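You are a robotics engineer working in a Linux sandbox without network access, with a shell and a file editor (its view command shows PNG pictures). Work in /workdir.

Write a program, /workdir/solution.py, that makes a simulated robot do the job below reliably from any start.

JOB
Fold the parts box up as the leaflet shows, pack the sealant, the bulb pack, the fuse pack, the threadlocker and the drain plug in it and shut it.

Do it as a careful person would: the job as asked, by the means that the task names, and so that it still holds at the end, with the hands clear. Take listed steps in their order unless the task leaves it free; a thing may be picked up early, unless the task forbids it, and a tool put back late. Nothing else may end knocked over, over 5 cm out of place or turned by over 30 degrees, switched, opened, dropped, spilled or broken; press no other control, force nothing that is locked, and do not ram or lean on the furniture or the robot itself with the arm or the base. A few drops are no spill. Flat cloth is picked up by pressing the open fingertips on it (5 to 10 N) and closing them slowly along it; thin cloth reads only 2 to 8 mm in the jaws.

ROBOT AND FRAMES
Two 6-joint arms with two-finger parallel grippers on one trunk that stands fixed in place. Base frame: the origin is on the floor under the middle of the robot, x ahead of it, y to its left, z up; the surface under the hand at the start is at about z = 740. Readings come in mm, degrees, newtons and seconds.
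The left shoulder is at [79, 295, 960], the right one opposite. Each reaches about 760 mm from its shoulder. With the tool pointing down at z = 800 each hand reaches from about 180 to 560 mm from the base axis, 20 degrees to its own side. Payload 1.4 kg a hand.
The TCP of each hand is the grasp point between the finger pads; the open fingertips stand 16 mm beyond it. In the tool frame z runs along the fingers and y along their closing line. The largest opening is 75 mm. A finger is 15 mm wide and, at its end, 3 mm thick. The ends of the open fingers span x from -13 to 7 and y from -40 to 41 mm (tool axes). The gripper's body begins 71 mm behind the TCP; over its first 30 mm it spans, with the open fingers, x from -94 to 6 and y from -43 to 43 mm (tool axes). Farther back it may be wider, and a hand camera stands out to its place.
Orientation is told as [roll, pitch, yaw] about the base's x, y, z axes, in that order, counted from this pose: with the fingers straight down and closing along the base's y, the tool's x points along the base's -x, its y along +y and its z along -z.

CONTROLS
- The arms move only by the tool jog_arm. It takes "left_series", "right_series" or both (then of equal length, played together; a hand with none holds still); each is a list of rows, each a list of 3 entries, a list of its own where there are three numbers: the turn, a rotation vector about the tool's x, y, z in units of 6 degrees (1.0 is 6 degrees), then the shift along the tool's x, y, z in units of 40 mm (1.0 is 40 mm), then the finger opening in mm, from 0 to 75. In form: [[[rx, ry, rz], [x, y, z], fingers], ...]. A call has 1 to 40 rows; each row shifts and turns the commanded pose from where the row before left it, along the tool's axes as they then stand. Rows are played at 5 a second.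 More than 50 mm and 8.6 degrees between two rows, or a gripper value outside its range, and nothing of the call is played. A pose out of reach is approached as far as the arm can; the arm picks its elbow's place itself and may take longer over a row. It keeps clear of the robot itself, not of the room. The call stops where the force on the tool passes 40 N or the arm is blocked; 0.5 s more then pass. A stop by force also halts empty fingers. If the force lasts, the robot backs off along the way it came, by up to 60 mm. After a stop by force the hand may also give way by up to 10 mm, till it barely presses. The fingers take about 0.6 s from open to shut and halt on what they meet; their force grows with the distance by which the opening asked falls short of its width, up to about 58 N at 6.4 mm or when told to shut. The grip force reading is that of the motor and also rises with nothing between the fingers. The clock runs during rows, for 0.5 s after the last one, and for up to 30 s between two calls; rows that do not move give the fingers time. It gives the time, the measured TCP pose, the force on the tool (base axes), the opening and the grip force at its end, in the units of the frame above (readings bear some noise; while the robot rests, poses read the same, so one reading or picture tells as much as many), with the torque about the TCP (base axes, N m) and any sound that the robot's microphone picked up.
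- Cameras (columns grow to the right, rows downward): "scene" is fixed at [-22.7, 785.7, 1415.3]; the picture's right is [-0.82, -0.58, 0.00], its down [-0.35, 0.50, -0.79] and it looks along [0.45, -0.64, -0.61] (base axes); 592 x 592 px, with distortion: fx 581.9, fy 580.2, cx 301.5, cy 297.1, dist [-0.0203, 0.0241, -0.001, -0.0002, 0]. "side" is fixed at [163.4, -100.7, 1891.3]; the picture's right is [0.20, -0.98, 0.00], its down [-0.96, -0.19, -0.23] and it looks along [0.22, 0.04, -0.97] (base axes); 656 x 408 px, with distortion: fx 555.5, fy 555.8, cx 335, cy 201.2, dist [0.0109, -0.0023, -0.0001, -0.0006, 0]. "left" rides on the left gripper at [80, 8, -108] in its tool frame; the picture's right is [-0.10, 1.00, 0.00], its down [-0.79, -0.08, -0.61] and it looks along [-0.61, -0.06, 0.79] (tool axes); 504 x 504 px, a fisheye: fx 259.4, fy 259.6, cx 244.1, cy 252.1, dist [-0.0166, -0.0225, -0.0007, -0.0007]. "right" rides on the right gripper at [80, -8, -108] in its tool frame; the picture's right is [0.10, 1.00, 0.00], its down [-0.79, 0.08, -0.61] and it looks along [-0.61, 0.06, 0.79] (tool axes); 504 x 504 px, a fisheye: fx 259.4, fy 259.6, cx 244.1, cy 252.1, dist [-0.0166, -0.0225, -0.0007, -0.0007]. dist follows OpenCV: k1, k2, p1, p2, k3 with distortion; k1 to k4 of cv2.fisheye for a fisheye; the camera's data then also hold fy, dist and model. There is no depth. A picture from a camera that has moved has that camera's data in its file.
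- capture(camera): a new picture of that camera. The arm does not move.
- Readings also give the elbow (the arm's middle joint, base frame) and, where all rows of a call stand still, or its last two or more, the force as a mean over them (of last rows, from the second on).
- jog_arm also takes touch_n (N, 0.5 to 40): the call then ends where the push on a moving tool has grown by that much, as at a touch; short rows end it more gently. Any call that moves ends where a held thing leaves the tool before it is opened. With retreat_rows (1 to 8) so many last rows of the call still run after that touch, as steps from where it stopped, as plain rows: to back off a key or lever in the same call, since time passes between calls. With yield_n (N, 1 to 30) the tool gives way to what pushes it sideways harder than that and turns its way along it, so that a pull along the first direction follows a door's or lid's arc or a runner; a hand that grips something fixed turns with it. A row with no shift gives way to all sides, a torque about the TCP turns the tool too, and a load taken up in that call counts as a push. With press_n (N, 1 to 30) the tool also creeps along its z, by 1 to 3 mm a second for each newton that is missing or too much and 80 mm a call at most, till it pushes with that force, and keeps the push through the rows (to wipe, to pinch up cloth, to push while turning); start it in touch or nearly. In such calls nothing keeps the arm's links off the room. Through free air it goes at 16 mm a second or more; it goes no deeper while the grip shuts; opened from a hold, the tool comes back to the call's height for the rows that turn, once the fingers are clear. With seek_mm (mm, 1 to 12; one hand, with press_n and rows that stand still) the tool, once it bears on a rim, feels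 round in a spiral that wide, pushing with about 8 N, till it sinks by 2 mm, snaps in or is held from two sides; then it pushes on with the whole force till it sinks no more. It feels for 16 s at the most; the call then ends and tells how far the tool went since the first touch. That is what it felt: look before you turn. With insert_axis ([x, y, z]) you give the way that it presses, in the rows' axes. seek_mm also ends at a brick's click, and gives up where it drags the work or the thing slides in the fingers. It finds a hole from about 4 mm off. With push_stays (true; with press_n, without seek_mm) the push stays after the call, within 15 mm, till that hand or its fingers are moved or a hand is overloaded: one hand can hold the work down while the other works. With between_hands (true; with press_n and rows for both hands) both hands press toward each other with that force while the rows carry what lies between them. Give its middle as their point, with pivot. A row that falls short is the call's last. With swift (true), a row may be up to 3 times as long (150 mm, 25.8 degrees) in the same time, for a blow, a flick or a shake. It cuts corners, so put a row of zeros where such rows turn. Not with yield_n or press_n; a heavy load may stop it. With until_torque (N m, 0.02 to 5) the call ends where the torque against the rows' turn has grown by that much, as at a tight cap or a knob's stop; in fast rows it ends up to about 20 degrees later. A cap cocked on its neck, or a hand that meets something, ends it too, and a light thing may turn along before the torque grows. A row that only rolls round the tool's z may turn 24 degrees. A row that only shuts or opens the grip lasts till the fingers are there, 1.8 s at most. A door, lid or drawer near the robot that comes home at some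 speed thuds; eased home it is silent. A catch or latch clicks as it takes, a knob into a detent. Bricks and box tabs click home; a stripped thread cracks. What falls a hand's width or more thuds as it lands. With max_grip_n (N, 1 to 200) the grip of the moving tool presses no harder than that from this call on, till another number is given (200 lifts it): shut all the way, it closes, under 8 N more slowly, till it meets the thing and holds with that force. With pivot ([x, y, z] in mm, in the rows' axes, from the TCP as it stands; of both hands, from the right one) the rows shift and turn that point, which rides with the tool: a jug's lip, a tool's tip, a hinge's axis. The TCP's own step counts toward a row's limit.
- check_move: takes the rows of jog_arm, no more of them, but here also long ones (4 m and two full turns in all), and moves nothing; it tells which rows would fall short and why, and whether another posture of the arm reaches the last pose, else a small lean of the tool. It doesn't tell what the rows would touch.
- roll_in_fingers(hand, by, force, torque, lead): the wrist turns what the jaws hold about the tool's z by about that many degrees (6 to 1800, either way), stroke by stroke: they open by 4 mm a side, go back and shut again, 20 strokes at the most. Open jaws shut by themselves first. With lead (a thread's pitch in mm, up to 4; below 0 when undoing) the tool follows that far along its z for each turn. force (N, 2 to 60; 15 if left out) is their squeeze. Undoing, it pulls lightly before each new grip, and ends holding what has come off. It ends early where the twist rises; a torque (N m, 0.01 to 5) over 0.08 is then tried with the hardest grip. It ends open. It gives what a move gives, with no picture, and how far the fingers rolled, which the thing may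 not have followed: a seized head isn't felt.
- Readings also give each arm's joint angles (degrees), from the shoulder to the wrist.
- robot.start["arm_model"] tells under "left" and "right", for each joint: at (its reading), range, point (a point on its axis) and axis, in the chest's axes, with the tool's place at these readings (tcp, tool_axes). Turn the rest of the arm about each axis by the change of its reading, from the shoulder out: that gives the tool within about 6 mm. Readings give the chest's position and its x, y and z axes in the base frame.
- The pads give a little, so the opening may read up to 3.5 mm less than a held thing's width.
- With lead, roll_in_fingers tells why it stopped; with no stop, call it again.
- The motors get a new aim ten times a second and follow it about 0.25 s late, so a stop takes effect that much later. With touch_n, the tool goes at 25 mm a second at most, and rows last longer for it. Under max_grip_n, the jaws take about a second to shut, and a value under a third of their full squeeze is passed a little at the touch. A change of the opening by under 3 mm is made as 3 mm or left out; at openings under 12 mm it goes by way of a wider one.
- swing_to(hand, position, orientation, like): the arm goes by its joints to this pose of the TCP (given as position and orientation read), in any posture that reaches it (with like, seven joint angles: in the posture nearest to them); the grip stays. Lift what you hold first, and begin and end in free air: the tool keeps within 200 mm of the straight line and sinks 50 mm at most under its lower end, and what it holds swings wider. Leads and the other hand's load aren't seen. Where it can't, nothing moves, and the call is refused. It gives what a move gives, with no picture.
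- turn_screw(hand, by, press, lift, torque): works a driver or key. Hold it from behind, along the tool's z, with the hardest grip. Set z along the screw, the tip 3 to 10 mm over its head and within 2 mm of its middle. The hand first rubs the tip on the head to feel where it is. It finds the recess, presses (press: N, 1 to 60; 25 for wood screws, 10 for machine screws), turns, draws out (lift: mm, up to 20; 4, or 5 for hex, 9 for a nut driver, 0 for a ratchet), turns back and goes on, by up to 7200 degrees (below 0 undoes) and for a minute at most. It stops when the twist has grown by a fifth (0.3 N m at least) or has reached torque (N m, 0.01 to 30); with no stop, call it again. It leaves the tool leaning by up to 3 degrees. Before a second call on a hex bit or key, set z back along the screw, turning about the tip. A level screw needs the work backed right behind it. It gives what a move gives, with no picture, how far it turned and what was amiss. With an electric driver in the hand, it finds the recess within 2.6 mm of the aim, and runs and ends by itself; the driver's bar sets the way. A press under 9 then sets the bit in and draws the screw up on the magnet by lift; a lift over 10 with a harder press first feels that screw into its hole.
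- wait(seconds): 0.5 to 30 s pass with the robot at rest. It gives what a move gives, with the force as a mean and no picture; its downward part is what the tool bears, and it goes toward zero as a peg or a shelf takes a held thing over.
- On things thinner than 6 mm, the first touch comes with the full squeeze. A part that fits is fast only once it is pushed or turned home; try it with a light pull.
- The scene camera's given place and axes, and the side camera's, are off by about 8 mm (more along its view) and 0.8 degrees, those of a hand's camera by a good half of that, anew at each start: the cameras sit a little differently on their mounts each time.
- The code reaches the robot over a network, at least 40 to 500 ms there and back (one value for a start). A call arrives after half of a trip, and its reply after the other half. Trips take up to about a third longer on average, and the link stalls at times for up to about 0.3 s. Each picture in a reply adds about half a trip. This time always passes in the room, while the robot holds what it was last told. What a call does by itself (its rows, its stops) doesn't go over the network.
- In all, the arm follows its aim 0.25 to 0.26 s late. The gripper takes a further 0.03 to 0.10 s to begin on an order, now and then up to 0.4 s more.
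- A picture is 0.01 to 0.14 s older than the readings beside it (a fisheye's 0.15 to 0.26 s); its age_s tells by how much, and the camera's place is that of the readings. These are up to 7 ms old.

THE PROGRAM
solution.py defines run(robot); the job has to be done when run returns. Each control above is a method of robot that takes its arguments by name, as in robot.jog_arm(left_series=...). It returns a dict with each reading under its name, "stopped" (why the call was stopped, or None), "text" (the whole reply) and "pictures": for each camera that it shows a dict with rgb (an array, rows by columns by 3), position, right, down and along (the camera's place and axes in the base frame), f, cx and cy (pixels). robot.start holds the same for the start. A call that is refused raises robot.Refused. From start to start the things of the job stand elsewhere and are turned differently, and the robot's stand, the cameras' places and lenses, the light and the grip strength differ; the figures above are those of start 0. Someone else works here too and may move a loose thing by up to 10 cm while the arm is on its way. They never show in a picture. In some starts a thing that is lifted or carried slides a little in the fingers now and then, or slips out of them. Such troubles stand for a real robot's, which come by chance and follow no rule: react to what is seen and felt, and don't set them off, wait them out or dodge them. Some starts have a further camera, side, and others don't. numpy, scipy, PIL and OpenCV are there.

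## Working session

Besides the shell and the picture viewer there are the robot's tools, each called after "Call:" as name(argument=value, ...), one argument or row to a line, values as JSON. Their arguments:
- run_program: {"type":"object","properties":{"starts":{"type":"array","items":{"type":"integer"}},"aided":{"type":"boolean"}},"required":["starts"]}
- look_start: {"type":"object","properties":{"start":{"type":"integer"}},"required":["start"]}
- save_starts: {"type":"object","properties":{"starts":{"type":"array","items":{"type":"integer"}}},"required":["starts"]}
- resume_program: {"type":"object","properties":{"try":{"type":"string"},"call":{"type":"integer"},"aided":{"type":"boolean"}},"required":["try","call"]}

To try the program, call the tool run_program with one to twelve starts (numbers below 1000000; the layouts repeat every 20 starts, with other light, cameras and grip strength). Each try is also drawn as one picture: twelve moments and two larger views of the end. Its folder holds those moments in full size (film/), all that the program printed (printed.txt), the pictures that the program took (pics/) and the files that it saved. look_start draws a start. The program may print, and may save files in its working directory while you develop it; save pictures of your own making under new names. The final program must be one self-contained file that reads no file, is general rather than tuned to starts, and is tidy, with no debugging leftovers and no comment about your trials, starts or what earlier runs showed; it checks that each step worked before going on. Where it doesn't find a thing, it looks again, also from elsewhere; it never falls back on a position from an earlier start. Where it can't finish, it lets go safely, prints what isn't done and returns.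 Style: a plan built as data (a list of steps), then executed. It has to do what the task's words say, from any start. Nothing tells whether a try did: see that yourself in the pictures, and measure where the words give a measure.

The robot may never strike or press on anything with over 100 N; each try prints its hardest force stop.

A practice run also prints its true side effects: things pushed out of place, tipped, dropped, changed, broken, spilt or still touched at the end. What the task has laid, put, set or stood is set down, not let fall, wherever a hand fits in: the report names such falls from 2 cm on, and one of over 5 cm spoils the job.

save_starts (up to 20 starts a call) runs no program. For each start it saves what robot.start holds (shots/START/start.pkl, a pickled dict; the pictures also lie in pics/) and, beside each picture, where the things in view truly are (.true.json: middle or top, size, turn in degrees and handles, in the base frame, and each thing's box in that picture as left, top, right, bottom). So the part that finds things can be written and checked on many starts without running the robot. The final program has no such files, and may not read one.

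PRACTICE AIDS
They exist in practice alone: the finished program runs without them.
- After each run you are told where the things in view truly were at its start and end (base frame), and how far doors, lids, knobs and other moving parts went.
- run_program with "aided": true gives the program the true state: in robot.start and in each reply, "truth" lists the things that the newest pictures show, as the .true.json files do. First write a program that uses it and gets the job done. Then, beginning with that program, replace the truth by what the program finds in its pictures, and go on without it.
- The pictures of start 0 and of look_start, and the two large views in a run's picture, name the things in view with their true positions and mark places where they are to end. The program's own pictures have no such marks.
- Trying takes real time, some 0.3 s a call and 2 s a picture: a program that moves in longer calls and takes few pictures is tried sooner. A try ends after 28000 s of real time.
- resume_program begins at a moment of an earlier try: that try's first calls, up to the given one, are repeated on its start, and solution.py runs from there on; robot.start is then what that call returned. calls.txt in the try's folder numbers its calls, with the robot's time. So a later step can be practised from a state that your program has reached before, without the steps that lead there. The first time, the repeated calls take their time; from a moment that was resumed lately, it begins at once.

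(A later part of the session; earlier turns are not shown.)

View /workdir/v/m.png

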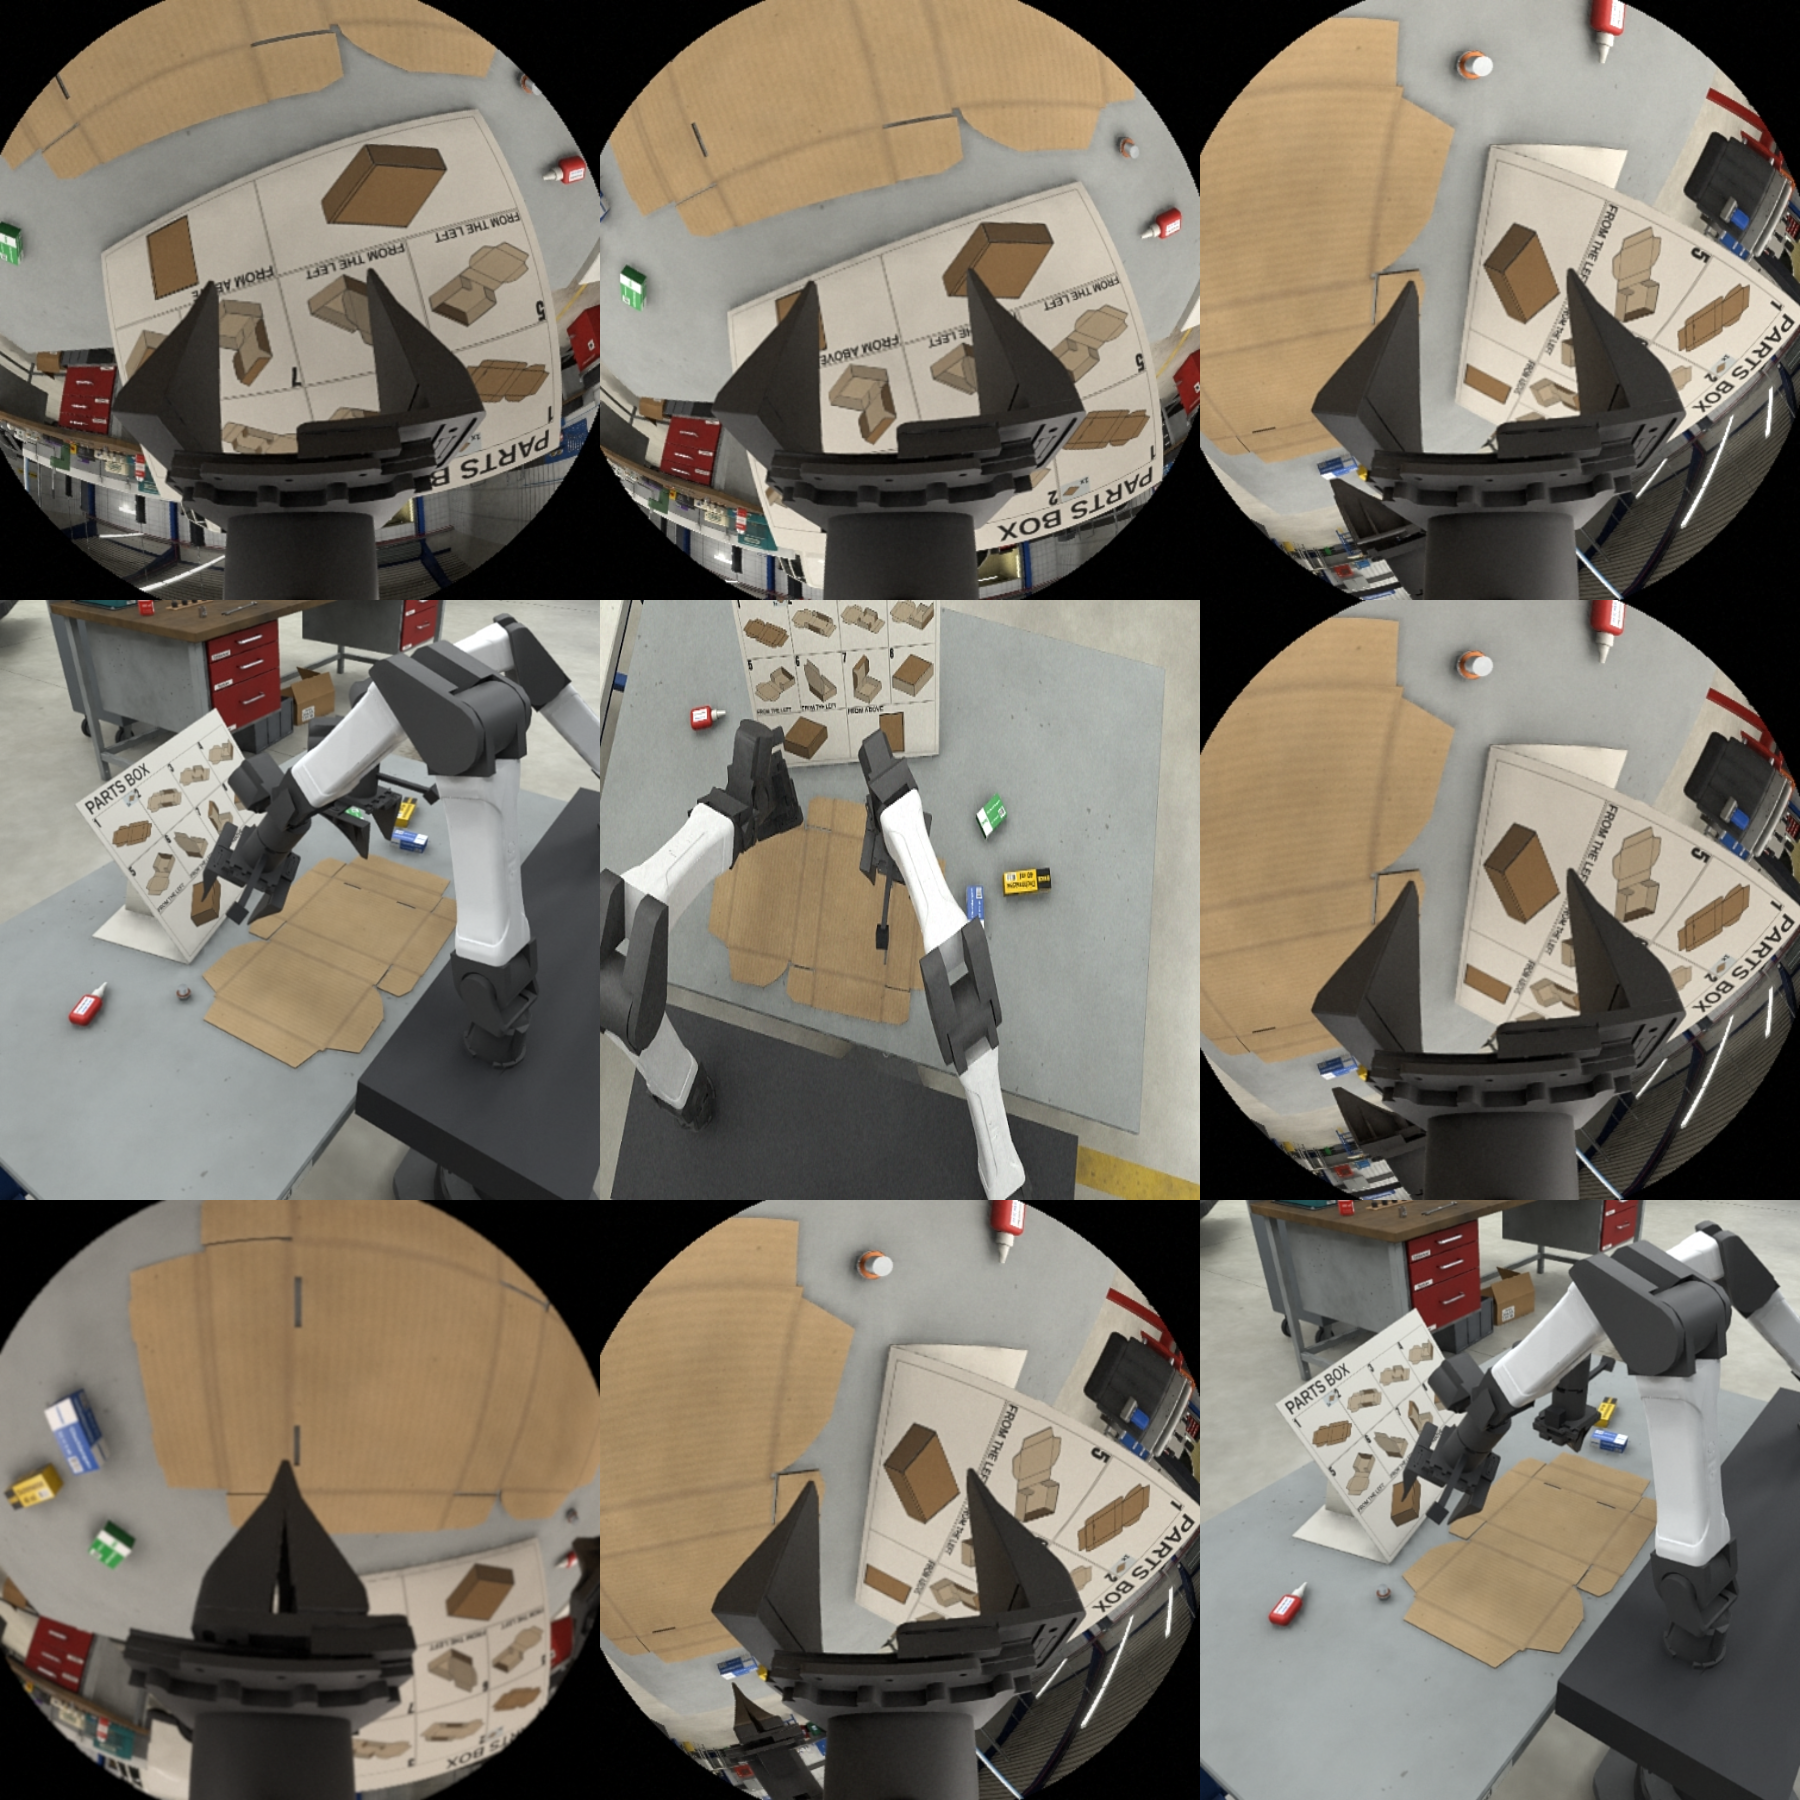

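View /workdir/runs/003_start0/film.png

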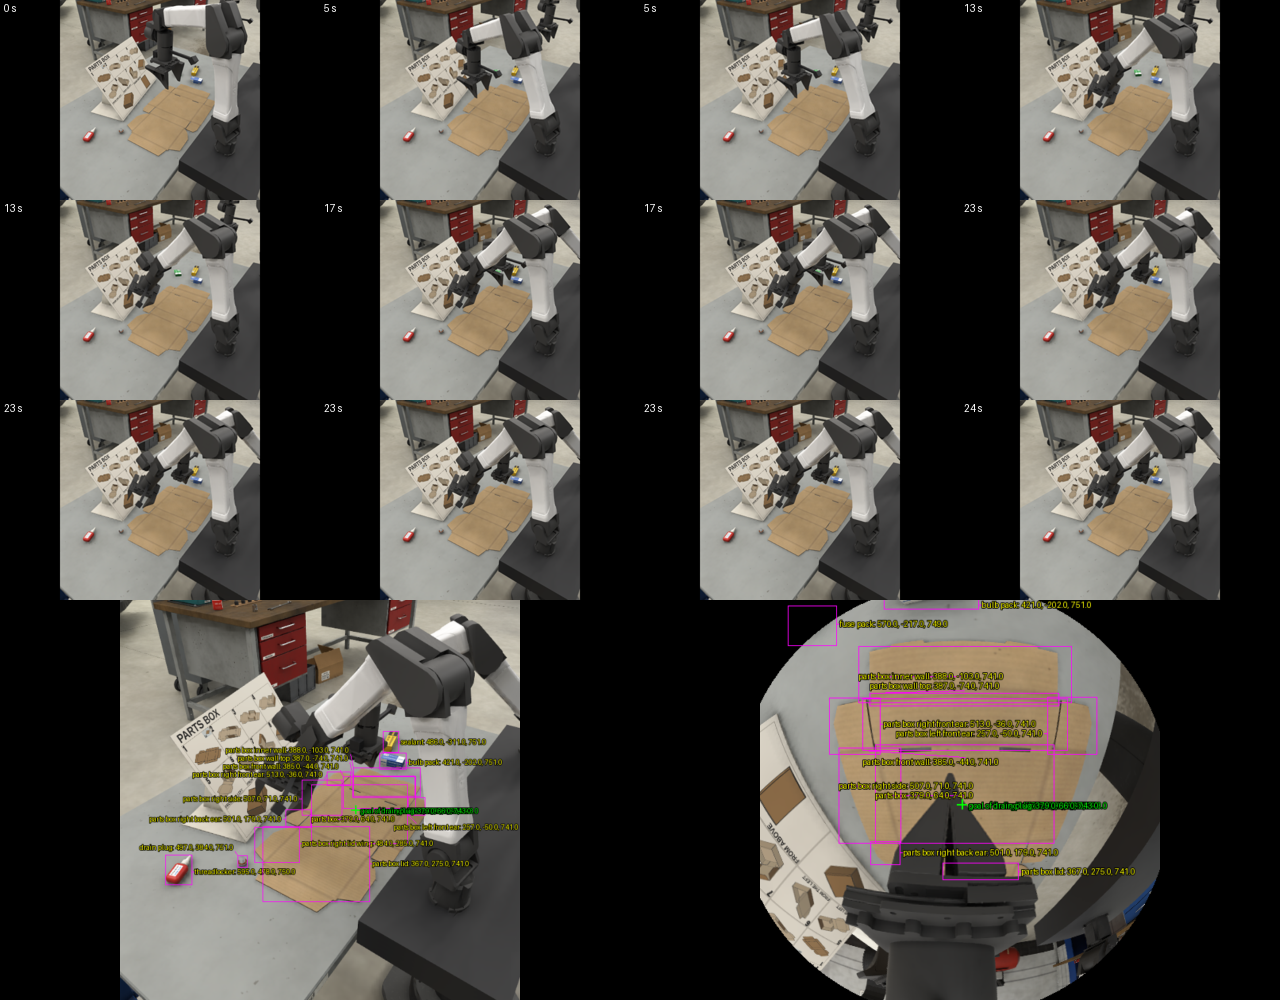

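```bash
mkdir -p /workdir/dev && cd /workdir/dev && cat > kin.py <<'EOF'
import numpy as np, cv2
from scipy.spatial.transform import Rotation as Rot
R0=np.diag([-1.,1,-1])
SIDE={'left':1,'right':-1}
LIM=np.array([[-148,173],[-88,118],[2,175],[-88,88],[2,178],[-118,118.]])
L1,L2,ELB,L3,L4,OFF=264.,252.24,13.76,74.0,166.6,44.0
def rx(a): a=np.radians(a);c,s=np.cos(a),np.sin(a);return np.array([[1,0,0],[0,c,-s],[0,s,c]])
def ry(a): a=np.radians(a);c,s=np.cos(a),np.sin(a);return np.array([[c,0,s],[0,1,0],[-s,0,c]])
def rz(a): a=np.radians(a);c,s=np.cos(a),np.sin(a);return np.array([[c,-s,0],[s,c,0],[0,0,1]])
def rmat(o): return rz(o[2])@ry(o[1])@rx(o[0])@R0
def rpy(R): return Rot.from_matrix(R@R0).as_euler('xyz',degrees=True)
def T_(R=np.eye(3),p=(0,0,0)):
    T=np.eye(4);T[:3,:3]=R;T[:3,3]=p;return T
def inv(T): return T_(T[:3,:3].T,-T[:3,:3].T@T[:3,3])
def app(T,P): return np.asarray(P,float)@T[:3,:3].T+T[:3,3]
def fk(h,q,all=False):
    s=SIDE[h]
    A=rz(-s*q[0]); p0=np.array([60,300.*s,960])+A@[20,0,0]
    p1=p0+A@ry(q[1])@[0,0,L1]
    p2=p1+A@ry(q[1]+q[2]-ELB)@[0,0,L2]
    B=A@ry(q[1]+q[2]+q[3])
    p3=p2+B@[0,0,L3]
    R=B@rx(-s*(q[4]-90))@rz(-s*q[5])
    T=T_(R,p3+R@[OFF,0,L4])
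    return (T,[p0,p1,p2,p3],B) if all else T
def ik(h,T):
    s=SIDE[h];R=T[:3,:3]
    w=T[:3,3]-R@[OFF,0,L4]-[60,300.*s,960]
    psi=np.degrees(np.arctan2(w[1],w[0]))
    Rl=rz(-psi)@R; z=Rl[:,2]
    lat=np.degrees(np.arcsin(np.clip(z[1],-1,1)))
    pit=np.degrees(np.arctan2(z[0],z[2]))%360
    M=(ry(pit)@rx(-lat)).T@Rl
    roll=np.degrees(np.arctan2(M[1,0],M[0,0]))
    r=np.hypot(w[0],w[1])-20-L3*np.sin(np.radians(pit)); u=w[2]-L3*np.cos(np.radians(pit))
    c=(r*r+u*u-L1*L1-L2*L2)/(2*L1*L2)
    over=max(0,np.hypot(r,u)-L1-L2)
    e=np.arccos(np.clip(c,-1,1))
    q2=np.degrees(np.arctan2(r,u)-np.arctan2(L2*np.sin(e),L1+L2*np.cos(e)))
    q3=np.degrees(e)+ELB
    q=np.array([-s*psi,q2,q3,pit-q2-q3,90+s*lat,-s*roll])
    m=min((q-LIM[:,0]).min(),(LIM[:,1]-q).min(),(q3-ELB-15)-over)
    return q,m
def qread(r,h):
    q=r[h+'_joint angles'];return np.array(q[:2]+q[3:],float)
def tread(r,h): return T_(rmat(r[h+'_orientation']),r[h+'_position'])
def camT(c): return T_(np.array([c['right'],c['down'],c['along']],float).T,c['position'])
def project(c,P):
    x,y,z=P[...,0],P[...,1],P[...,2];d=c['dist']
    if c['model']=='fisheye':
        r=np.hypot(x,y)+1e-9;t=np.arctan2(r,z);t2=t*t
        k=t*(1+t2*(d[0]+t2*(d[1]+t2*(d[2]+t2*d[3]))))/r
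        u,v=x*k,y*k
    else:
        x,y=x/z,y/z;r2=x*x+y*y;k=1+r2*(d[0]+r2*(d[1]+r2*d[4]))
        u=x*k+2*d[2]*x*y+d[3]*(r2+2*x*x);v=y*k+d[2]*(r2+2*y*y)+2*d[3]*x*y
    return np.stack([c['f']*u+c['cx'],c['fy']*v+c['cy']],-1)
def rays(c,uv):
    uv=np.asarray(uv,float);u=(uv[...,0]-c['cx'])/c['f'];v=(uv[...,1]-c['cy'])/c['fy'];d=c['dist']
    if c['model']=='fisheye':
        r=np.hypot(u,v)+1e-9;t=r.copy()
        for _ in range(12):
            t2=t*t;t=np.minimum(r/(1+t2*(d[0]+t2*(d[1]+t2*(d[2]+t2*d[3])))),1.6)
        return np.stack([u/r*np.sin(t),v/r*np.sin(t),np.cos(t)],-1)
    x,y=u,v
    for _ in range(6):
        r2=x*x+y*y;k=1+r2*(d[0]+r2*(d[1]+r2*d[4]))
        x,y=(u-2*d[2]*x*y-d[3]*(r2+2*x*x))/k,(v-d[2]*(r2+2*y*y)-2*d[3]*x*y)/k
    P=np.stack([x,y,np.ones_like(x)],-1);return P/np.linalg.norm(P,axis=-1,keepdims=True)
EOF
python3 -c "
from kin import *
import pickle
np.set_printoptions(precision=2,suppress=True,linewidth=200)
for i in range(20):
    s=pickle.load(open(f'../shots/{i}/start.pkl','rb'))
    for h in SIDE:
        m=s['arm_model'][h];q=np.array(m['at'][:2]+m['at'][3:])
        T=fk(h,q);D=inv(T)@T_(np.array(m['tool_axes']).T,np.array(m['tcp'])+[0,0,960])
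        c=s['pictures'][h]
        C=inv(tread(s,h))@camT(c)
        if i<8: print(i,h,D[:3,3],Rot.from_matrix(D[:3,:3]).as_rotvec(degrees=True),np.abs(ik(h,T)[0]-q).max().round(4),C[:3,3],C[:3,2],c['f'],c['cx'],c['cy'],c['dist'],c['rgb'].shape)
"

```

```text
0 left [ 0.04 -0.01 -0.33] [0.   0.01 0.  ] 0.0 [  79.62    7.5  -108.17] [-0.61 -0.06  0.79] 259.4 244.1 252.1 [-0.02 -0.02 -0.   -0.  ] (504, 504, 3)
0 right [-0.03 -0.03 -0.27] [ 0. -0. -0.] 0.0 [  80.6    -7.3  -108.29] [-0.61  0.06  0.79] 259.4 244.1 252.1 [-0.02 -0.02 -0.   -0.  ] (504, 504, 3)
1 left [-0.04 -0.03 -0.28] [-0. -0.  0.] 0.0 [  79.79    7.61 -107.99] [-0.61 -0.06  0.79] 259.4 244.1 252.1 [-0.02 -0.02 -0.   -0.  ] (504, 504, 3)
1 right [ 0.   -0.01 -0.34] [ 0. -0.  0.] 0.0 [  80.65   -7.35 -107.84] [-0.61  0.06  0.79] 259.4 244.1 252.1 [-0.02 -0.02 -0.   -0.  ] (504, 504, 3)
2 left [-0.04 -0.04 -0.3 ] [ 0.   -0.01  0.  ] 0.0 [  79.75    7.42 -108.12] [-0.61 -0.06  0.79] 259.4 244.1 252.1 [-0.02 -0.02 -0.   -0.  ] (504, 504, 3)
2 right [ 0.03 -0.   -0.34] [ 0.01 -0.01  0.01] 0.0 [  80.28   -7.43 -107.95] [-0.61  0.06  0.79] 259.4 244.1 252.1 [-0.02 -0.02 -0.   -0.  ] (504, 504, 3)
3 left [-0.   -0.   -0.29] [ 0.    0.01 -0.  ] 0.0 [  79.66    7.48 -108.22] [-0.61 -0.06  0.79] 259.4 244.1 252.1 [-0.02 -0.02 -0.   -0.  ] (504, 504, 3)
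3 right [ 0.02 -0.05 -0.31] [ 0.    0.01 -0.  ] 0.0 [  80.41   -7.55 -108.  ] [-0.61  0.06  0.79] 259.4 244.1 252.1 [-0.02 -0.02 -0.   -0.  ] (504, 504, 3)
4 left [ 0.04  0.   -0.32] [-0.    0.01  0.01] 0.0 [  79.65    7.54 -108.27] [-0.61 -0.06  0.79] 259.4 244.1 252.1 [-0.02 -0.02 -0.   -0.  ] (504, 504, 3)
4 right [-0.01  0.01 -0.25] [0. 0. 0.] 0.0 [  80.43   -7.5  -108.4 ] [-0.61  0.06  0.79] 259.4 244.1 252.1 [-0.02 -0.02 -0.   -0.  ] (504, 504, 3)
5 left [ 0.01  0.07 -0.29] [-0.  0. -0.] 0.0 [  79.92    7.48 -108.03] [-0.61 -0.06  0.79] 259.4 244.1 252.1 [-0.02 -0.02 -0.   -0.  ] (504, 504, 3)
5 right [-0.01  0.05 -0.28] [-0.  0. -0.] 0.0 [  80.49   -7.88 -107.83] [-0.61  0.06  0.79] 259.4 244.1 252.1 [-0.02 -0.02 -0.   -0.  ] (504, 504, 3)
6 left [ 0.01  0.04 -0.34] [-0.   -0.01 -0.  ] 0.0 [  79.48    7.25 -108.12] [-0.61 -0.06  0.79] 259.4 244.1 252.1 [-0.02 -0.02 -0.   -0.  ] (504, 504, 3)
6 right [-0.01 -0.05 -0.31] [ 0. -0.  0.] 0.0 [  80.64   -7.32 -108.18] [-0.61  0.06  0.79] 259.4 244.1 252.1 [-0.02 -0.02 -0.   -0.  ] (504, 504, 3)
7 left [-0.03  0.01 -0.36] [ 0.01 -0.   -0.  ] 0.0 [  79.74    7.25 -108.22] [-0.61 -0.06  0.79] 259.4 244.1 252.1 [-0.02 -0.02 -0.   -0.  ] (504, 504, 3)
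7 right [ 0.02  0.03 -0.33] [-0.    0.01 -0.01] 0.0 [  79.07   -7.52 -105.97] [-0.61  0.06  0.79] 259.4 244.1 252.1 [-0.02 -0.02 -0.   -0.  ] (504, 504, 3)
```

```bash
cd /workdir/dev && sed -i 's/74.0,166.6,44.0/74.0,166.3,44.0/' kin.py && cat > bot.py <<'EOF'
import sys,pickle,time
from kin import *
np.set_printoptions(precision=1,suppress=True,linewidth=200)
def interp(A,B,n):
    rv=Rot.from_matrix(A[:3,:3].T@B[:3,:3]).as_rotvec()
    return [T_(A[:3,:3]@Rot.from_rotvec(rv*k/n).as_matrix(),A[:3,3]+(B[:3,3]-A[:3,3])*k/n) for k in range(1,n+1)]
def nsteps(A,B,step,turn):
    return int(max(1,np.ceil(np.linalg.norm(A[:3,3]-B[:3,3])/step),np.ceil(np.degrees(Rot.from_matrix(A[:3,:3].T@B[:3,:3]).magnitude())/turn)))
def P(p,o): return T_(rmat(o),p)
class Bot:
    def __init__(s,robot):
        s.r=robot;s.last=robot.start;s.log=[('start',None,robot.start)]
        s.cmd={h:tread(s.last,h) for h in SIDE} if 'left_position' in s.last else {}
        s.g={h:75 for h in SIDE};s.truth={}
    def save(s): pickle.dump(s.log,open('log.pkl','wb'))
    def T(s,h): return tread(s.last,h)
    def q(s,h): return qread(s.last,h)
    def rows(s,h,Ts,gs):
        out=[];A=s.cmd[h]
        for B,g in zip(Ts,gs):
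            D=inv(A)@B
            out.append([[float(v) for v in Rot.from_matrix(D[:3,:3]).as_rotvec(degrees=True)/6],[float(v) for v in D[:3,3]/40],float(g)]);A=B
        return out
    def play(s,paths,quiet=False,**k):
        n=max(len(v[0]) for v in paths.values())
        for h,(Ts,gs) in paths.items():
            m=min(ik(h,T)[1] for T in Ts)
            if m<0.5: raise RuntimeError(f'unreachable {h} {m} {[ik(h,T)[0] for T in Ts if ik(h,T)[1]<.5][:1]}')
        for i in range(0,n,40):
            a={}
            for h,(Ts,gs) in paths.items():
                Ts=(Ts+[Ts[-1]]*n)[:n][i:i+40];gs=(gs+[gs[-1]]*n)[:n][i:i+40]
                a[h+'_series']=s.rows(h,Ts,gs);s.cmd[h]=Ts[-1];s.g[h]=gs[-1]
            r=s.r.jog_arm(**a,**k);s.last=r
            s.log.append(('jog',dict(cmd=dict(s.cmd),g=dict(s.g),k=k,h=list(paths)),r))
            if r['stopped']:
                print('STOP',r['stopped'])
                for h in paths: s.cmd[h]=s.T(h)
                break
        if not quiet:
            for h in paths: print(len(s.log)-1,h,s.cmd[h][:3,3],'->',r[h+'_position'],r[h+'_orientation'],'F',r[h+'_contact_force'],'w',r[h+'_grip_width'],r.get('sound',''))
        return r
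    def path(s,h,Ts,g=None,step=40,turn=7):
        out=[];A=s.cmd[h]
        for B in Ts: out+=interp(A,B,nsteps(A,B,step,turn));A=B
        return out,[s.g[h] if g is None else g]*len(out)
    def go(s,h,T,g=None,step=40,turn=7,**k):
        return s.play({h:s.path(h,T if isinstance(T,list) else [T],g,step,turn)},**k)
    def goj(s,h,T,g=None,**k):
        qa=ik(h,s.cmd[h])[0];qb=ik(h,T)[0]
        n=int(np.abs(qa-qb).max()/4)+1
        return s.go(h,[fk(h,qa+(qb-qa)*i/n) for i in range(1,n+1)],g,step=49,turn=8.4,**k)
    def cap(s,c):
        r=s.r.capture(camera=c);s.log.append(('cap',c,r))
        for t in r.get('truth',[]): s.truth[t['name']]=t
        return r['pictures'][c]
    def wait(s,t=0.5):
        r=s.r.wait(seconds=t);s.last=r;s.log.append(('wait',dict(cmd=dict(s.cmd),g=dict(s.g)),r));return r
EOF
cat > /workdir/solution.py <<'EOF'
import sys; sys.path.insert(0,'/workdir/dev')
from bot import *
def run(robot):
    b=Bot(robot)
    try:
        rng=np.random.default_rng(0)
        for h,o in (('right','left'),('left','right')):
            s=SIDE[h]
            b.goj(o,P([280,-450*s,950],[0,0,0]))
            n=0
            while n<22:
                T=P([rng.uniform(260,470),rng.uniform(-80,330),rng.uniform(800,900)],[rng.uniform(-30,30),rng.uniform(-25,25),rng.uniform(-90,90)])
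                if ik(h,T)[1]<6: continue
                n+=1
                T0=T.copy();T0[2,3]=max(T[2,3],860)
                U=b.cmd[h].copy();U[2,3]=max(U[2,3],860)
                if ik(h,T0)[1]<3: T0=T
                if ik(h,U)[1]>3: b.go(h,U,quiet=True)
                b.goj(h,T0,g=[0,75,30][n%3],quiet=True)
                b.go(h,T);b.wait(0.6)
                b.cap(h)
                if n%2: b.cap('scene')
                else: b.cap('side')
            b.go(h,T_(b.cmd[h][:3,:3],b.cmd[h][:3,3]+[0,0,30]))
    finally: b.save()
EOF
```

```text
(no output)
```

Call:
run_program(
  starts=[0],
  aided=true,
)

```text
start 0: the program ran to its end; ended at 363 s after 266 calls; force stops 0; side effects: none; picture: runs/004_start0/film.png
truly, at the start (base frame, mm): parts box middle [379.0, 64.0, 741.0], turned 3.0 degrees; sealant middle [486.0, -311.0, 751.0], turned 105.0 degrees; parts box inside top [379.0, 66.0, 743.0], turned 3.0 degrees; bulb pack middle [421.0, -202.0, 751.0], turned 12.0 degrees; fuse pack middle [570.0, -217.0, 749.0], turned -45.0 degrees; threadlocker middle [595.0, 478.0, 750.0], turned -70.0 degrees; drain plug middle [497.0, 384.0, 751.0], turned 11.0 degrees; parts box back wall middle [373.0, 172.0, 741.0], turned to -0.0 degrees (shut 90.0, open 0.0); parts box lid middle [367.0, 275.0, 741.0], turned to 0.0 degrees (shut 90.0, open 0.0); parts box left lid wing middle [250.0, 272.0, 741.0], turned to 0.0 degrees (shut 90.0, open 0.0); parts box left back ear middle [245.0, 164.0, 741.0], turned to 0.0 degrees (shut 90.0, open 0.0); parts box lid flap middle [362.0, 373.0, 741.0], turned to 0.0 degrees (shut 90.0, open 0.0); parts box right lid wing middle [484.0, 285.0, 741.0], turned to 0.0 degrees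 (shut 90.0, open 0.0); parts box right back ear middle [501.0, 179.0, 741.0], turned to 0.0 degrees (shut 90.0, open 0.0); parts box left side middle [251.0, 57.0, 741.0], turned to 0.0 degrees (shut 90.0, open 0.0); parts box right side middle [507.0, 71.0, 741.0], turned to 0.0 degrees (shut 90.0, open 0.0)
truly, at the end (base frame, mm): parts box middle [379.0, 64.0, 741.0], turned 3.0 degrees; sealant middle [486.0, -311.0, 751.0], turned 105.0 degrees; parts box inside top [379.0, 66.0, 743.0], turned 3.0 degrees; bulb pack middle [421.0, -202.0, 751.0], turned 12.0 degrees; fuse pack middle [570.0, -217.0, 749.0], turned -45.0 degrees; threadlocker middle [595.0, 478.0, 750.0], turned -70.0 degrees; drain plug middle [497.0, 384.0, 751.0], turned 11.0 degrees; parts box left lid wing middle [250.0, 272.0, 741.0], turned to 0.0 degrees (shut 90.0, open 0.0); parts box lid middle [367.0, 275.0, 741.0], turned to 0.0 degrees (shut 90.0, open 0.0); parts box left back ear middle [245.0, 164.0, 741.0], turned to 0.0 degrees (shut 90.0, open 0.0); parts box back wall middle [373.0, 172.0, 741.0], turned to -0.0 degrees (shut 90.0, open 0.0); parts box lid flap middle [362.0, 373.0, 741.0], turned to 0.0 degrees (shut 90.0, open 0.0); parts box right lid wing middle [484.0, 285.0, 741.0], turned to 0.0 degrees (shut 90.0, open 0.0); parts box left side middle [251.0, 57.0, 741.0], turned to 0.0 degrees (shut 90.0, open 0.0); parts box right back ear middle [501.0, 179.0, 741.0], turned to 0.0 degrees (shut 90.0, open 0.0); parts box right side middle [507.0, 71.0, 741.0], turned to 0.0 degrees (shut 90.0, open 0.0)
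truly, parts that move: parts box back wall turns from 90 (shut) to 0 (open) degrees: -0 at the start, -0 to -0 on the way, -0 at the end; parts box lid turns from 90 (shut) to 0 (open) degrees: 0 at the start, 0 to 0 on the way, 0 at the end; parts box left lid wing turns from 90 (shut) to 0 (open) degrees: 0 at the start, 0 to 0 on the way, 0 at the end; parts box left back ear turns from 90 (shut) to 0 (open) degrees: 0 at the start, 0 to 0 on the way, 0 at the end; parts box lid flap turns from 90 (shut) to 0 (open) degrees: 0 at the start, 0 to 0 on the way, 0 at the end; parts box right lid wing turns from 90 (shut) to 0 (open) degrees: 0 at the start, 0 to 0 on the way, 0 at the end; parts box right back ear turns from 90 (shut) to 0 (open) degrees: 0 at the start, 0 to 0 on the way, 0 at the end; parts box left side turns from 90 (shut) to 0 (open) degrees: 0 at the start, 0 to 0 on the way, 0 at the end
4.4 873.4] -> [284.7, -76.1, 868.8] [15.1, 6.5, -31.8] F [-1.5, -0.6, -2.8] w 75.1 
133 right [ 280. -450.  950.] -> [280.3, -446.8, 946.1] [0.5, 0.6, -0.1] F [-0.7, 0.8, -2.8] w 75.1 
136 left [292.    1.7 843.2] -> [292.8, -0.4, 850.1] [0.1, -14.5, 50.6] F [1.3, -0.4, 2.4] w 75.1 
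142 left [319.  219.6 856.8] -> [318.4, 217.4, 856.3] [23.4, -2.5, -16.6] F [3.1, -3.1, 0.8] w 29.7 
148 left [401.4 153.  862.8] -> [401.3, 155.2, 862.1] [23.6, -15.9, -62.3] F [2.9, -1.4, -0.5] w 0.0 
154 left [338.7 114.  821.7] -> [341.7, 113.3, 827.7] [-8.0, -14.4, -39.7] F [-0.6, -0.6, 2.3] w 75.1 
160 left [277.8 158.6 873.6] -> [278.8, 156.7, 871.7] [17.0, 3.9, -65.9] F [2.3, -2.6, -0.6] w 30.0 
166 left [277.6  52.5 892.8] -> [276.7, 54.0, 894.2] [-1.7, 19.3, -8.2] F [-4.1, 4.0, -0.7] w 0.0 
172 left [261.3 215.7 867.7] -> [260.0, 211.3, 867.1] [9.0, 10.2, 15.0] F [2.9, -2.5, -1.1] w 74.8 
178 left [284.2 194.4 800.7] -> [286.8, 193.1, 804.0] [-18.6, -4.6, -21.9] F [-0.9, -0.1, 1.6] w 30.8 
184 left [285.   95.1 862.4] -> [283.0, 95.6, 862.9] [-7.8, 10.0, -48.3] F [-2.1, 2.7, -0.3] w 0.0 
190 left [290.2 227.  866.9] -> [289.6, 223.7, 867.2] [-4.1, -17.5, 28.4] F [3.3, -0.8, 0.0] w 75.1 
196 left [417.5 -12.8 868.9] -> [420.1, -10.8, 872.3] [-9.3, 20.1, 45.1] F [-6.3, 2.3, -0.3] w 30.2 
202 left [317.5 304.6 802.5] -> [321.3, 302.7, 807.2] [-19.6, -13.1, 41.8] F [0.6, -0.4, 2.5] w 0.0 
208 left [370.5 110.4 822.3] -> [373.8, 107.7, 829.9] [14.7, -20.0, -45.0] F [-0.4, 2.1, 1.9] w 74.5 
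214 left [326.4  74.4 849.4] -> [328.4, 75.0, 855.7] [-1.2, 15.3, -58.5] F [-2.8, 2.7, 0.9] w 30.0 
220 left [438.8 284.5 807.6] -> [441.0, 282.5, 813.0] [-28.6, -11.0, -18.3] F [-1.8, -1.4, 1.2] w 0.0 
226 left [463.8 -50.7 878.1] -> [462.1, -50.5, 882.3] [-2.3, -18.7, -24.2] F [-6.1, 6.2, -1.9] w 74.8 
232 left [381.  246.1 833.2] -> [384.6, 245.6, 838.6] [-14.9, 10.3, -4.4] F [2.6, 0.6, 1.8] w 30.5 
238 left [292.2  12.5 845.4] -> [293.1, 8.8, 852.6] [20.2, 6.6, -40.5] F [-1.4, 0.9, 1.0] w 0.0 
244 left [377.9 164.9 885.8] -> [378.2, 162.8, 880.7] [-1.8, 16.6, 3.8] F [4.3, -1.2, 0.3] w 75.1 
250 left [460.8 213.8 891.2] -> [459.8, 213.0, 885.7] [25.4, 15.2, -67.9] F [4.3, -2.0, 0.6] w 29.7 
256 left [286.1 172.7 827.1] -> [287.5, 171.9, 831.1] [-7.3, -16.7, 47.3] F [1.6, 0.9, 2.7] w 0.0 
262 left [298.4 240.7 827.2] -> [300.4, 238.4, 830.4] [4.6, 6.6, -54.0] F [-1.0, -0.1, 1.2] w 74.8 
266 left [298.4 240.7 857.2] -> [294.8, 241.3, 852.5] [3.6, 8.2, -54.1] F [-1.4, 0.0, -2.5] w 74.8
```

```bash
cd /workdir/dev && cat > an1.py <<'EOF'
from bot import *
from scipy.optimize import least_squares
log=pickle.load(open('../runs/004_start0/log.pkl','rb'))
B=T_(rz(3.2),[379,64,741.3])
S=[];last=None
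for k,a,r in log:
    if k in('jog','wait'): last=r;la=a
    if k=='cap' and a in SIDE: S.append((a,last,r['pictures'][a],la))
def rect(c,Tcb,res=1.0,z=1.3):
    X,Y=np.meshgrid(np.arange(-215,350,res),np.arange(-175,175,res))
    Pp=np.stack([Y,X,np.full_like(X,z)],-1)
    Q=app(Tcb,Pp);uv=project(c,Q).astype(np.float32)
    bad=np.arctan2(np.hypot(Q[...,0],Q[...,1]),Q[...,2])>1.12
    uv[bad]=-9
    return cv2.remap(c['rgb'][:,:,::-1],uv[...,0],uv[...,1],cv2.INTER_LINEAR)
if __name__=='__main__':
    ims=[rect(c,inv(camT(c))@B,1.5) for h,r,c,_ in S]
    for i,m in enumerate(ims): cv2.putText(m,str(i),(5,25),0,.8,(0,0,255),2)
    ims=ims[:20]
    cv2.imwrite('../v/m.png',np.vstack([np.hstack(ims[i:i+4]) for i in range(0,20,4)]))
EOF
python3 an1.py
```

```text
(no output)
```

View /workdir/v/m.png

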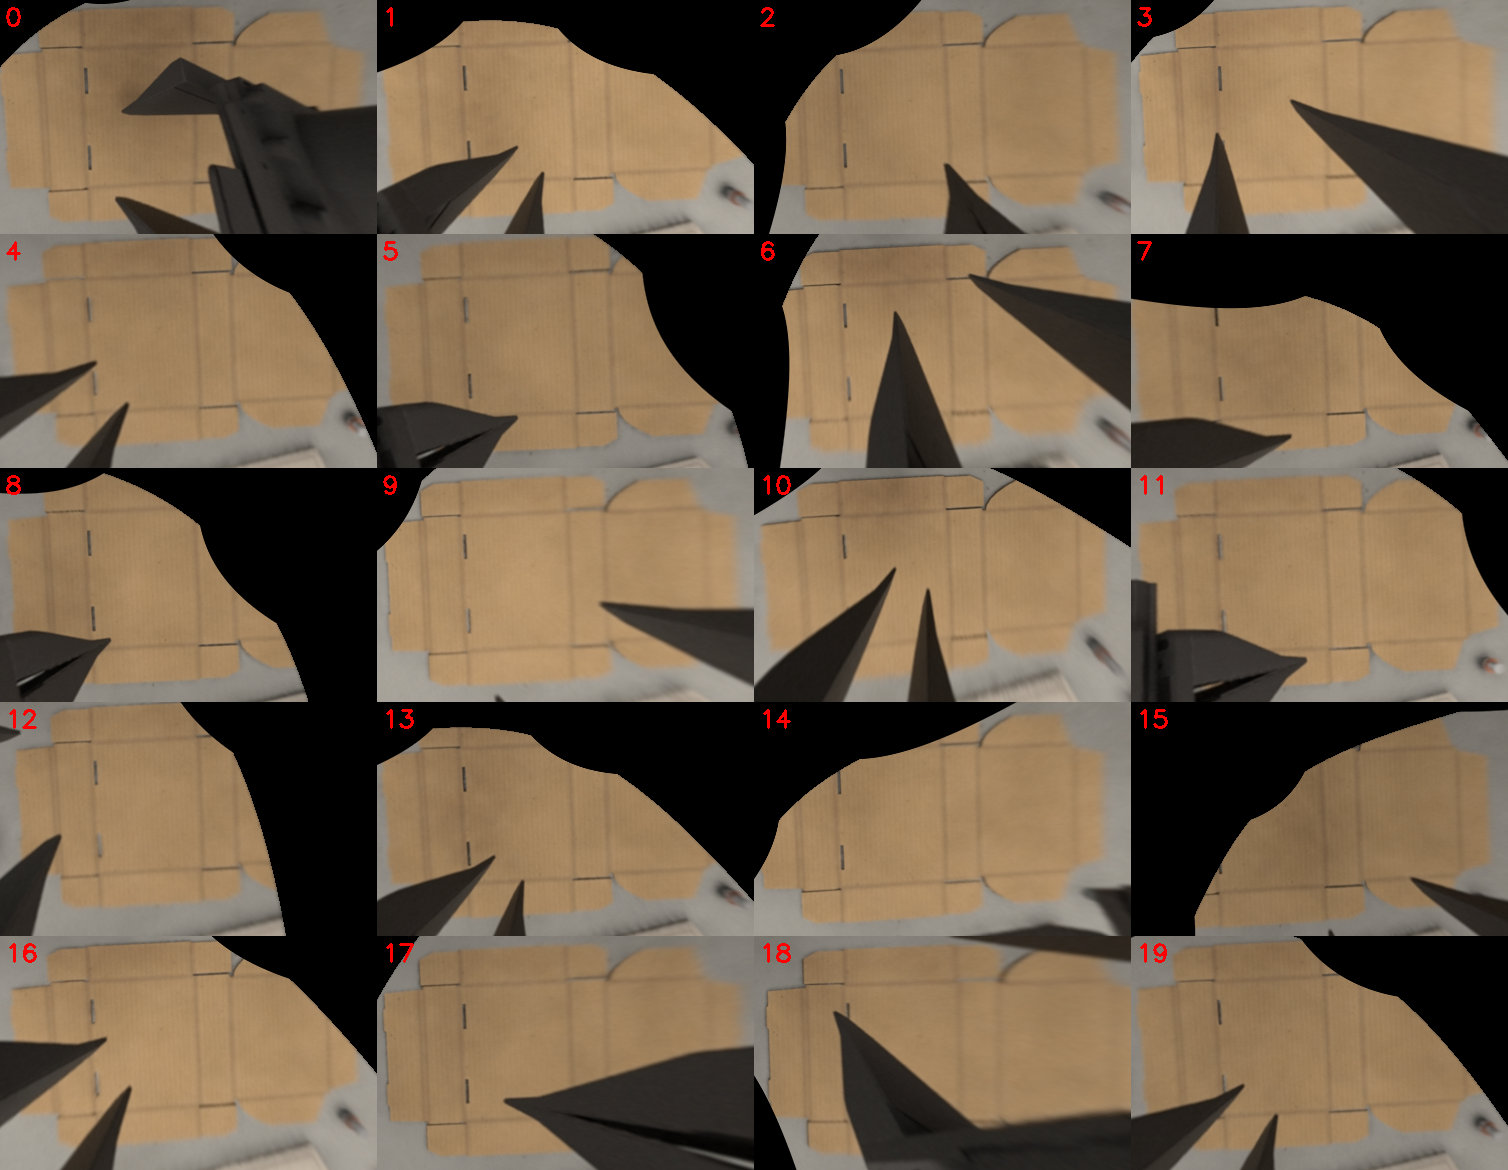

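```bash
cd /workdir/dev && cat > an2.py <<'EOF'
from an1 import *
from scipy.ndimage import map_coordinates,gaussian_filter
def mir(L): return L+[[(-a[0],a[1]),(-b[0],b[1])] for a,b in L]
CRE=mir([[(101.5,-75),(101.5,75)],[(97,140),(97,280)],[(108,78.2),(150,78.2)],[(108,-78.2),(150,-78.2)]])+[[(-95,y),(95,y)] for y in (81.6,134.6,287.6,-81.6)]
OUT=[[(154.8,-70),(154.8,70)],[(-154.8,70),(-154.8,-70)],[(80,332),(-80,332)],[(-90,-193),(-68,-193)],[(-30,-193),(30,-193)],[(68,-193),(90,-193)],[(141,205),(141,255)],[(-141,255),(-141,205)]]
def samp(L,d=4):
    Pp=[];N=[]
    for a,b in L:
        a,b=np.array(a,float),np.array(b,float);n=int(np.linalg.norm(b-a)/d)+1
        t=(b-a)/np.linalg.norm(b-a)
        for k in range(n): Pp.append([*(a+(b-a)*(k+.5)/n),1.3]);N.append([t[1],-t[0],0])
    return np.array(Pp),np.array(N)
def dT(x): return T_(Rot.from_rotvec(x[3:],degrees=True).as_matrix(),x[:3])
def fit(c,Tcb,wout=0.3):
    im=c['rgb'].astype(np.float32);br=gaussian_filter((im[...,0]-im[...,2])/(im.sum(-1)+30),.7);lum=gaussian_filter(np.log(im.sum(-1)+30),.8)
    Pc,Nc=samp(CRE);Po,No=samp(OUT)
    for W in (16,10,6,4,3):
        s=np.arange(-W-4,W+4.01,.5);obs=[]
        for Pp,N,kind in((Pc,Nc,0),(Po,No,1)):
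            Q=app(Tcb,Pp[:,None]+s[None,:,None]*N[:,None]);uv=project(c,Q)
            ok=(np.arctan2(np.hypot(Q[...,0],Q[...,1]),Q[...,2])<1.05).all(1)&(uv>2).all((1,2))&(uv<501).all((1,2))
            f=lambda a:map_coordinates(a,[uv[...,1],uv[...,0]],order=1)
            b,l=f(br),f(lum)
            if kind==0:
                sc=(l[:,:-16]+l[:,16:])/2-l[:,8:-8];ok&=(b>.08).all(1);th=.025
            else:
                sc=b[:,5:-11]-b[:,11:-5];ok&=(l>5.3).all(1);th=.04
            k=sc.argmax(1);ok&=(sc.max(1)>th)&(k>0)&(k<sc.shape[1]-1)
            i=np.where(ok)[0]
            obs.append((Pp[i],N[i],rays(c,uv[i,k[i]+8]),np.full(len(i),[1,wout][kind])))
        Pp,N,D,w=[np.concatenate(v) for v in zip(*obs)]
        def res(x):
            Tb=inv(dT(x)@Tcb);d=D@Tb[:3,:3].T;o=Tb[:3,3];t=(1.3-o[2])/d[:,2]
            return np.r_[w*((o+d*t[:,None]-Pp)*N).sum(1)*150/t,x[:3]/10,x[3:]/4]
        r=least_squares(res,np.zeros(6),loss='cauchy',f_scale=W/5)
        Tcb=dT(r.x)@Tcb
    return Tcb,len(Pp),np.median(np.abs(r.fun))
if __name__=='__main__':
    out=[];acc=0;ws=0
    for i,(h,r,c,la) in enumerate(S):
        T0=inv(camT(c))@B
        T,n,e=fit(c,T0)
        D=inv(camT(c))@B@inv(T)
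        print(i,h,n,round(e,2),D[:3,3],Rot.from_matrix(D[:3,:3]).as_rotvec(degrees=True))
        out.append((T,n,e))
        if n>120 and e<.4:
            m=rect(c,T,.3).astype(np.float32)
            X,Y=np.meshgrid(np.arange(-215,350,.3),np.arange(-175,175,.3));o=inv(T)[:3,3]
            d=np.sqrt((X-o[1])**2+(Y-o[0])**2+o[2]**2)
            w=(o[2]/d**2*100)**5*cv2.erode(cv2.morphologyEx((m.sum(-1)>270).astype(np.uint8),cv2.MORPH_CLOSE,np.ones((19,19))),np.ones((21,21)))
            acc=acc+m*w[...,None];ws=ws+w
    pickle.dump(out,open('fit1.pkl','wb'))
    m=(acc/(ws[...,None]+1e-12)).astype(np.uint8);cv2.imwrite('../v/mosaic0.png',m)
    for y in range(-200,350,20): cv2.line(m,(int((y+215)/.3),0),(int((y+215)/.3),12),(255,0,0));cv2.putText(m,str(y),(int((y+215)/.3)-15,28),0,.5,(255,0,0))
    for x in range(-160,175,20): cv2.line(m,(0,int((x+175)/.3)),(12,int((x+175)/.3)),(255,0,0));cv2.putText(m,str(x),(14,int((x+175)/.3)+5),0,.5,(255,0,0))
    cv2.imwrite('../v/m.png',m)
EOF
python3 an2.py
```

```text
0 right 289 0.26 [11.8  5.3  5.8] [ 0.  -2.9  1.7]
1 right 286 0.28 [ 7.5 -2.   3.8] [-1.4 -1.1  2.2]
2 right 311 0.23 [10.8 -1.2  4.4] [-0.9 -2.3  1. ]
3 right 279 0.18 [10.3  0.3  4.4] [-1.1 -2.6  1.5]
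4 right 338 0.12 [ 7.5 -1.8  3.5] [-1.3 -0.9  3.1]
5 right 335 0.14 [ 6.6 -0.9  6. ] [-1.1 -0.9  2.5]
6 right 270 0.22 [8.5 0.2 4.9] [-0.9 -2.1  1.7]
7 right 202 0.25 [ 4.1 -0.4 -0.8] [-1.  -0.2  2.8]
8 right 222 0.26 [ 7.2 -0.6  4.4] [-1.1 -0.9  2.5]
9 right 292 0.09 [10.3  1.8  3.1] [-0.4 -2.6  1.2]
10 right 261 0.25 [ 8.  -0.   3.3] [-1.3 -1.4  2.6]
11 right 364 0.19 [ 3.9 -0.1  3.5] [-0.8 -0.3  2.6]
12 right 243 0.18 [6.2 1.2 4. ] [-1.1 -0.5  3.2]
13 right 271 0.24 [ 7.4 -1.3  2.9] [-1.3 -1.1  2.4]
14 right 268 0.18 [11.   3.1  3.6] [-0.1 -2.8  1.6]
15 right 258 0.23 [9.2 0.4 4.3] [-0.6 -2.5  1.5]
16 right 276 0.22 [7.1 0.3 2.6] [-1.2 -0.9  2.9]
17 right 255 0.07 [11.3  5.4  4. ] [ 0.5 -2.6  1. ]
18 right 148 0.07 [10.5  4.   5.2] [ 0.9 -2.9  0.3]
19 right 335 0.24 [7.4 0.1 4.6] [-1.2 -1.1  2.7]
20 right 277 0.26 [ 6.9 -3.9  6.4] [-1.9 -1.   2.1]
21 right 233 0.17 [ 6.9 -1.1  3.6] [-1.6 -1.1  2.1]
22 left 326 0.19 [ 9.9 -6.9  0.4] [-0.8 -1.8  3.6]
23 left 355 0.22 [ 8.7 -2.  -4.8] [ 0.6 -2.2  3.5]
24 left 319 0.24 [ 9.5 -4.3 -4.4] [ 1.1 -2.7  3.2]
25 left 309 0.26 [ 9.1 -2.8 -4.1] [ 1.3 -2.3  3.4]
26 left 398 0.21 [10.8 -2.5 -4.9] [ 1.4 -2.4  3.3]
27 left 399 0.18 [ 7.2 -2.6 -2. ] [ 0.5 -1.4  3.6]
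28 left 311 0.21 [ 8.3 -2.1 -4.9] [ 0.4 -2.1  3.3]
29 left 318 0.25 [ 8.9 -1.6 -4.3] [ 1.  -2.1  3.1]
30 left 364 0.22 [10.4 -2.1 -3.3] [ 1.  -1.7  3.1]
31 left 373 0.23 [ 9.3 -3.3 -6. ] [ 0.7 -2.3  3.7]
32 left 367 0.09 [ 8.7 -4.  -0.6] [-0.2 -1.3  3.4]
33 left 296 0.31 [ 7.7 -2.3 -5.4] [ 1.2 -2.5  2.9]
34 left 311 0.24 [11.9 -3.8 -3.8] [ 1.2 -2.7  3.3]
35 left 360 0.23 [10.7 -1.9 -2.7] [ 1.2 -1.8  3. ]
36 left 372 0.24 [ 9.7 -2.4 -1.7] [ 0.5 -3.   2.5]
37 left 80 0.25 [-52.9  -1.9  54.8] [ 9.3 13.7 10.3]
38 left 420 0.28 [ 7.7 -1.4 -3.7] [ 0.6 -2.3  3.2]
39 left 364 0.21 [ 8.5 -3.4 -0.9] [ 1.  -1.5  3.6]
40 left 446 0.2 [ 7.  -2.3 -3.8] [ 0.5 -1.9  3.4]
41 left 404 0.22 [ 9.  -1.6 -5. ] [ 1.  -2.6  3.1]
42 left 344 0.28 [10.3 -3.7 -3.4] [ 0.  -1.9  3.7]
43 left 280 0.23 [11.  -4.8 -5.2] [ 0.  -2.6  3.3]
```

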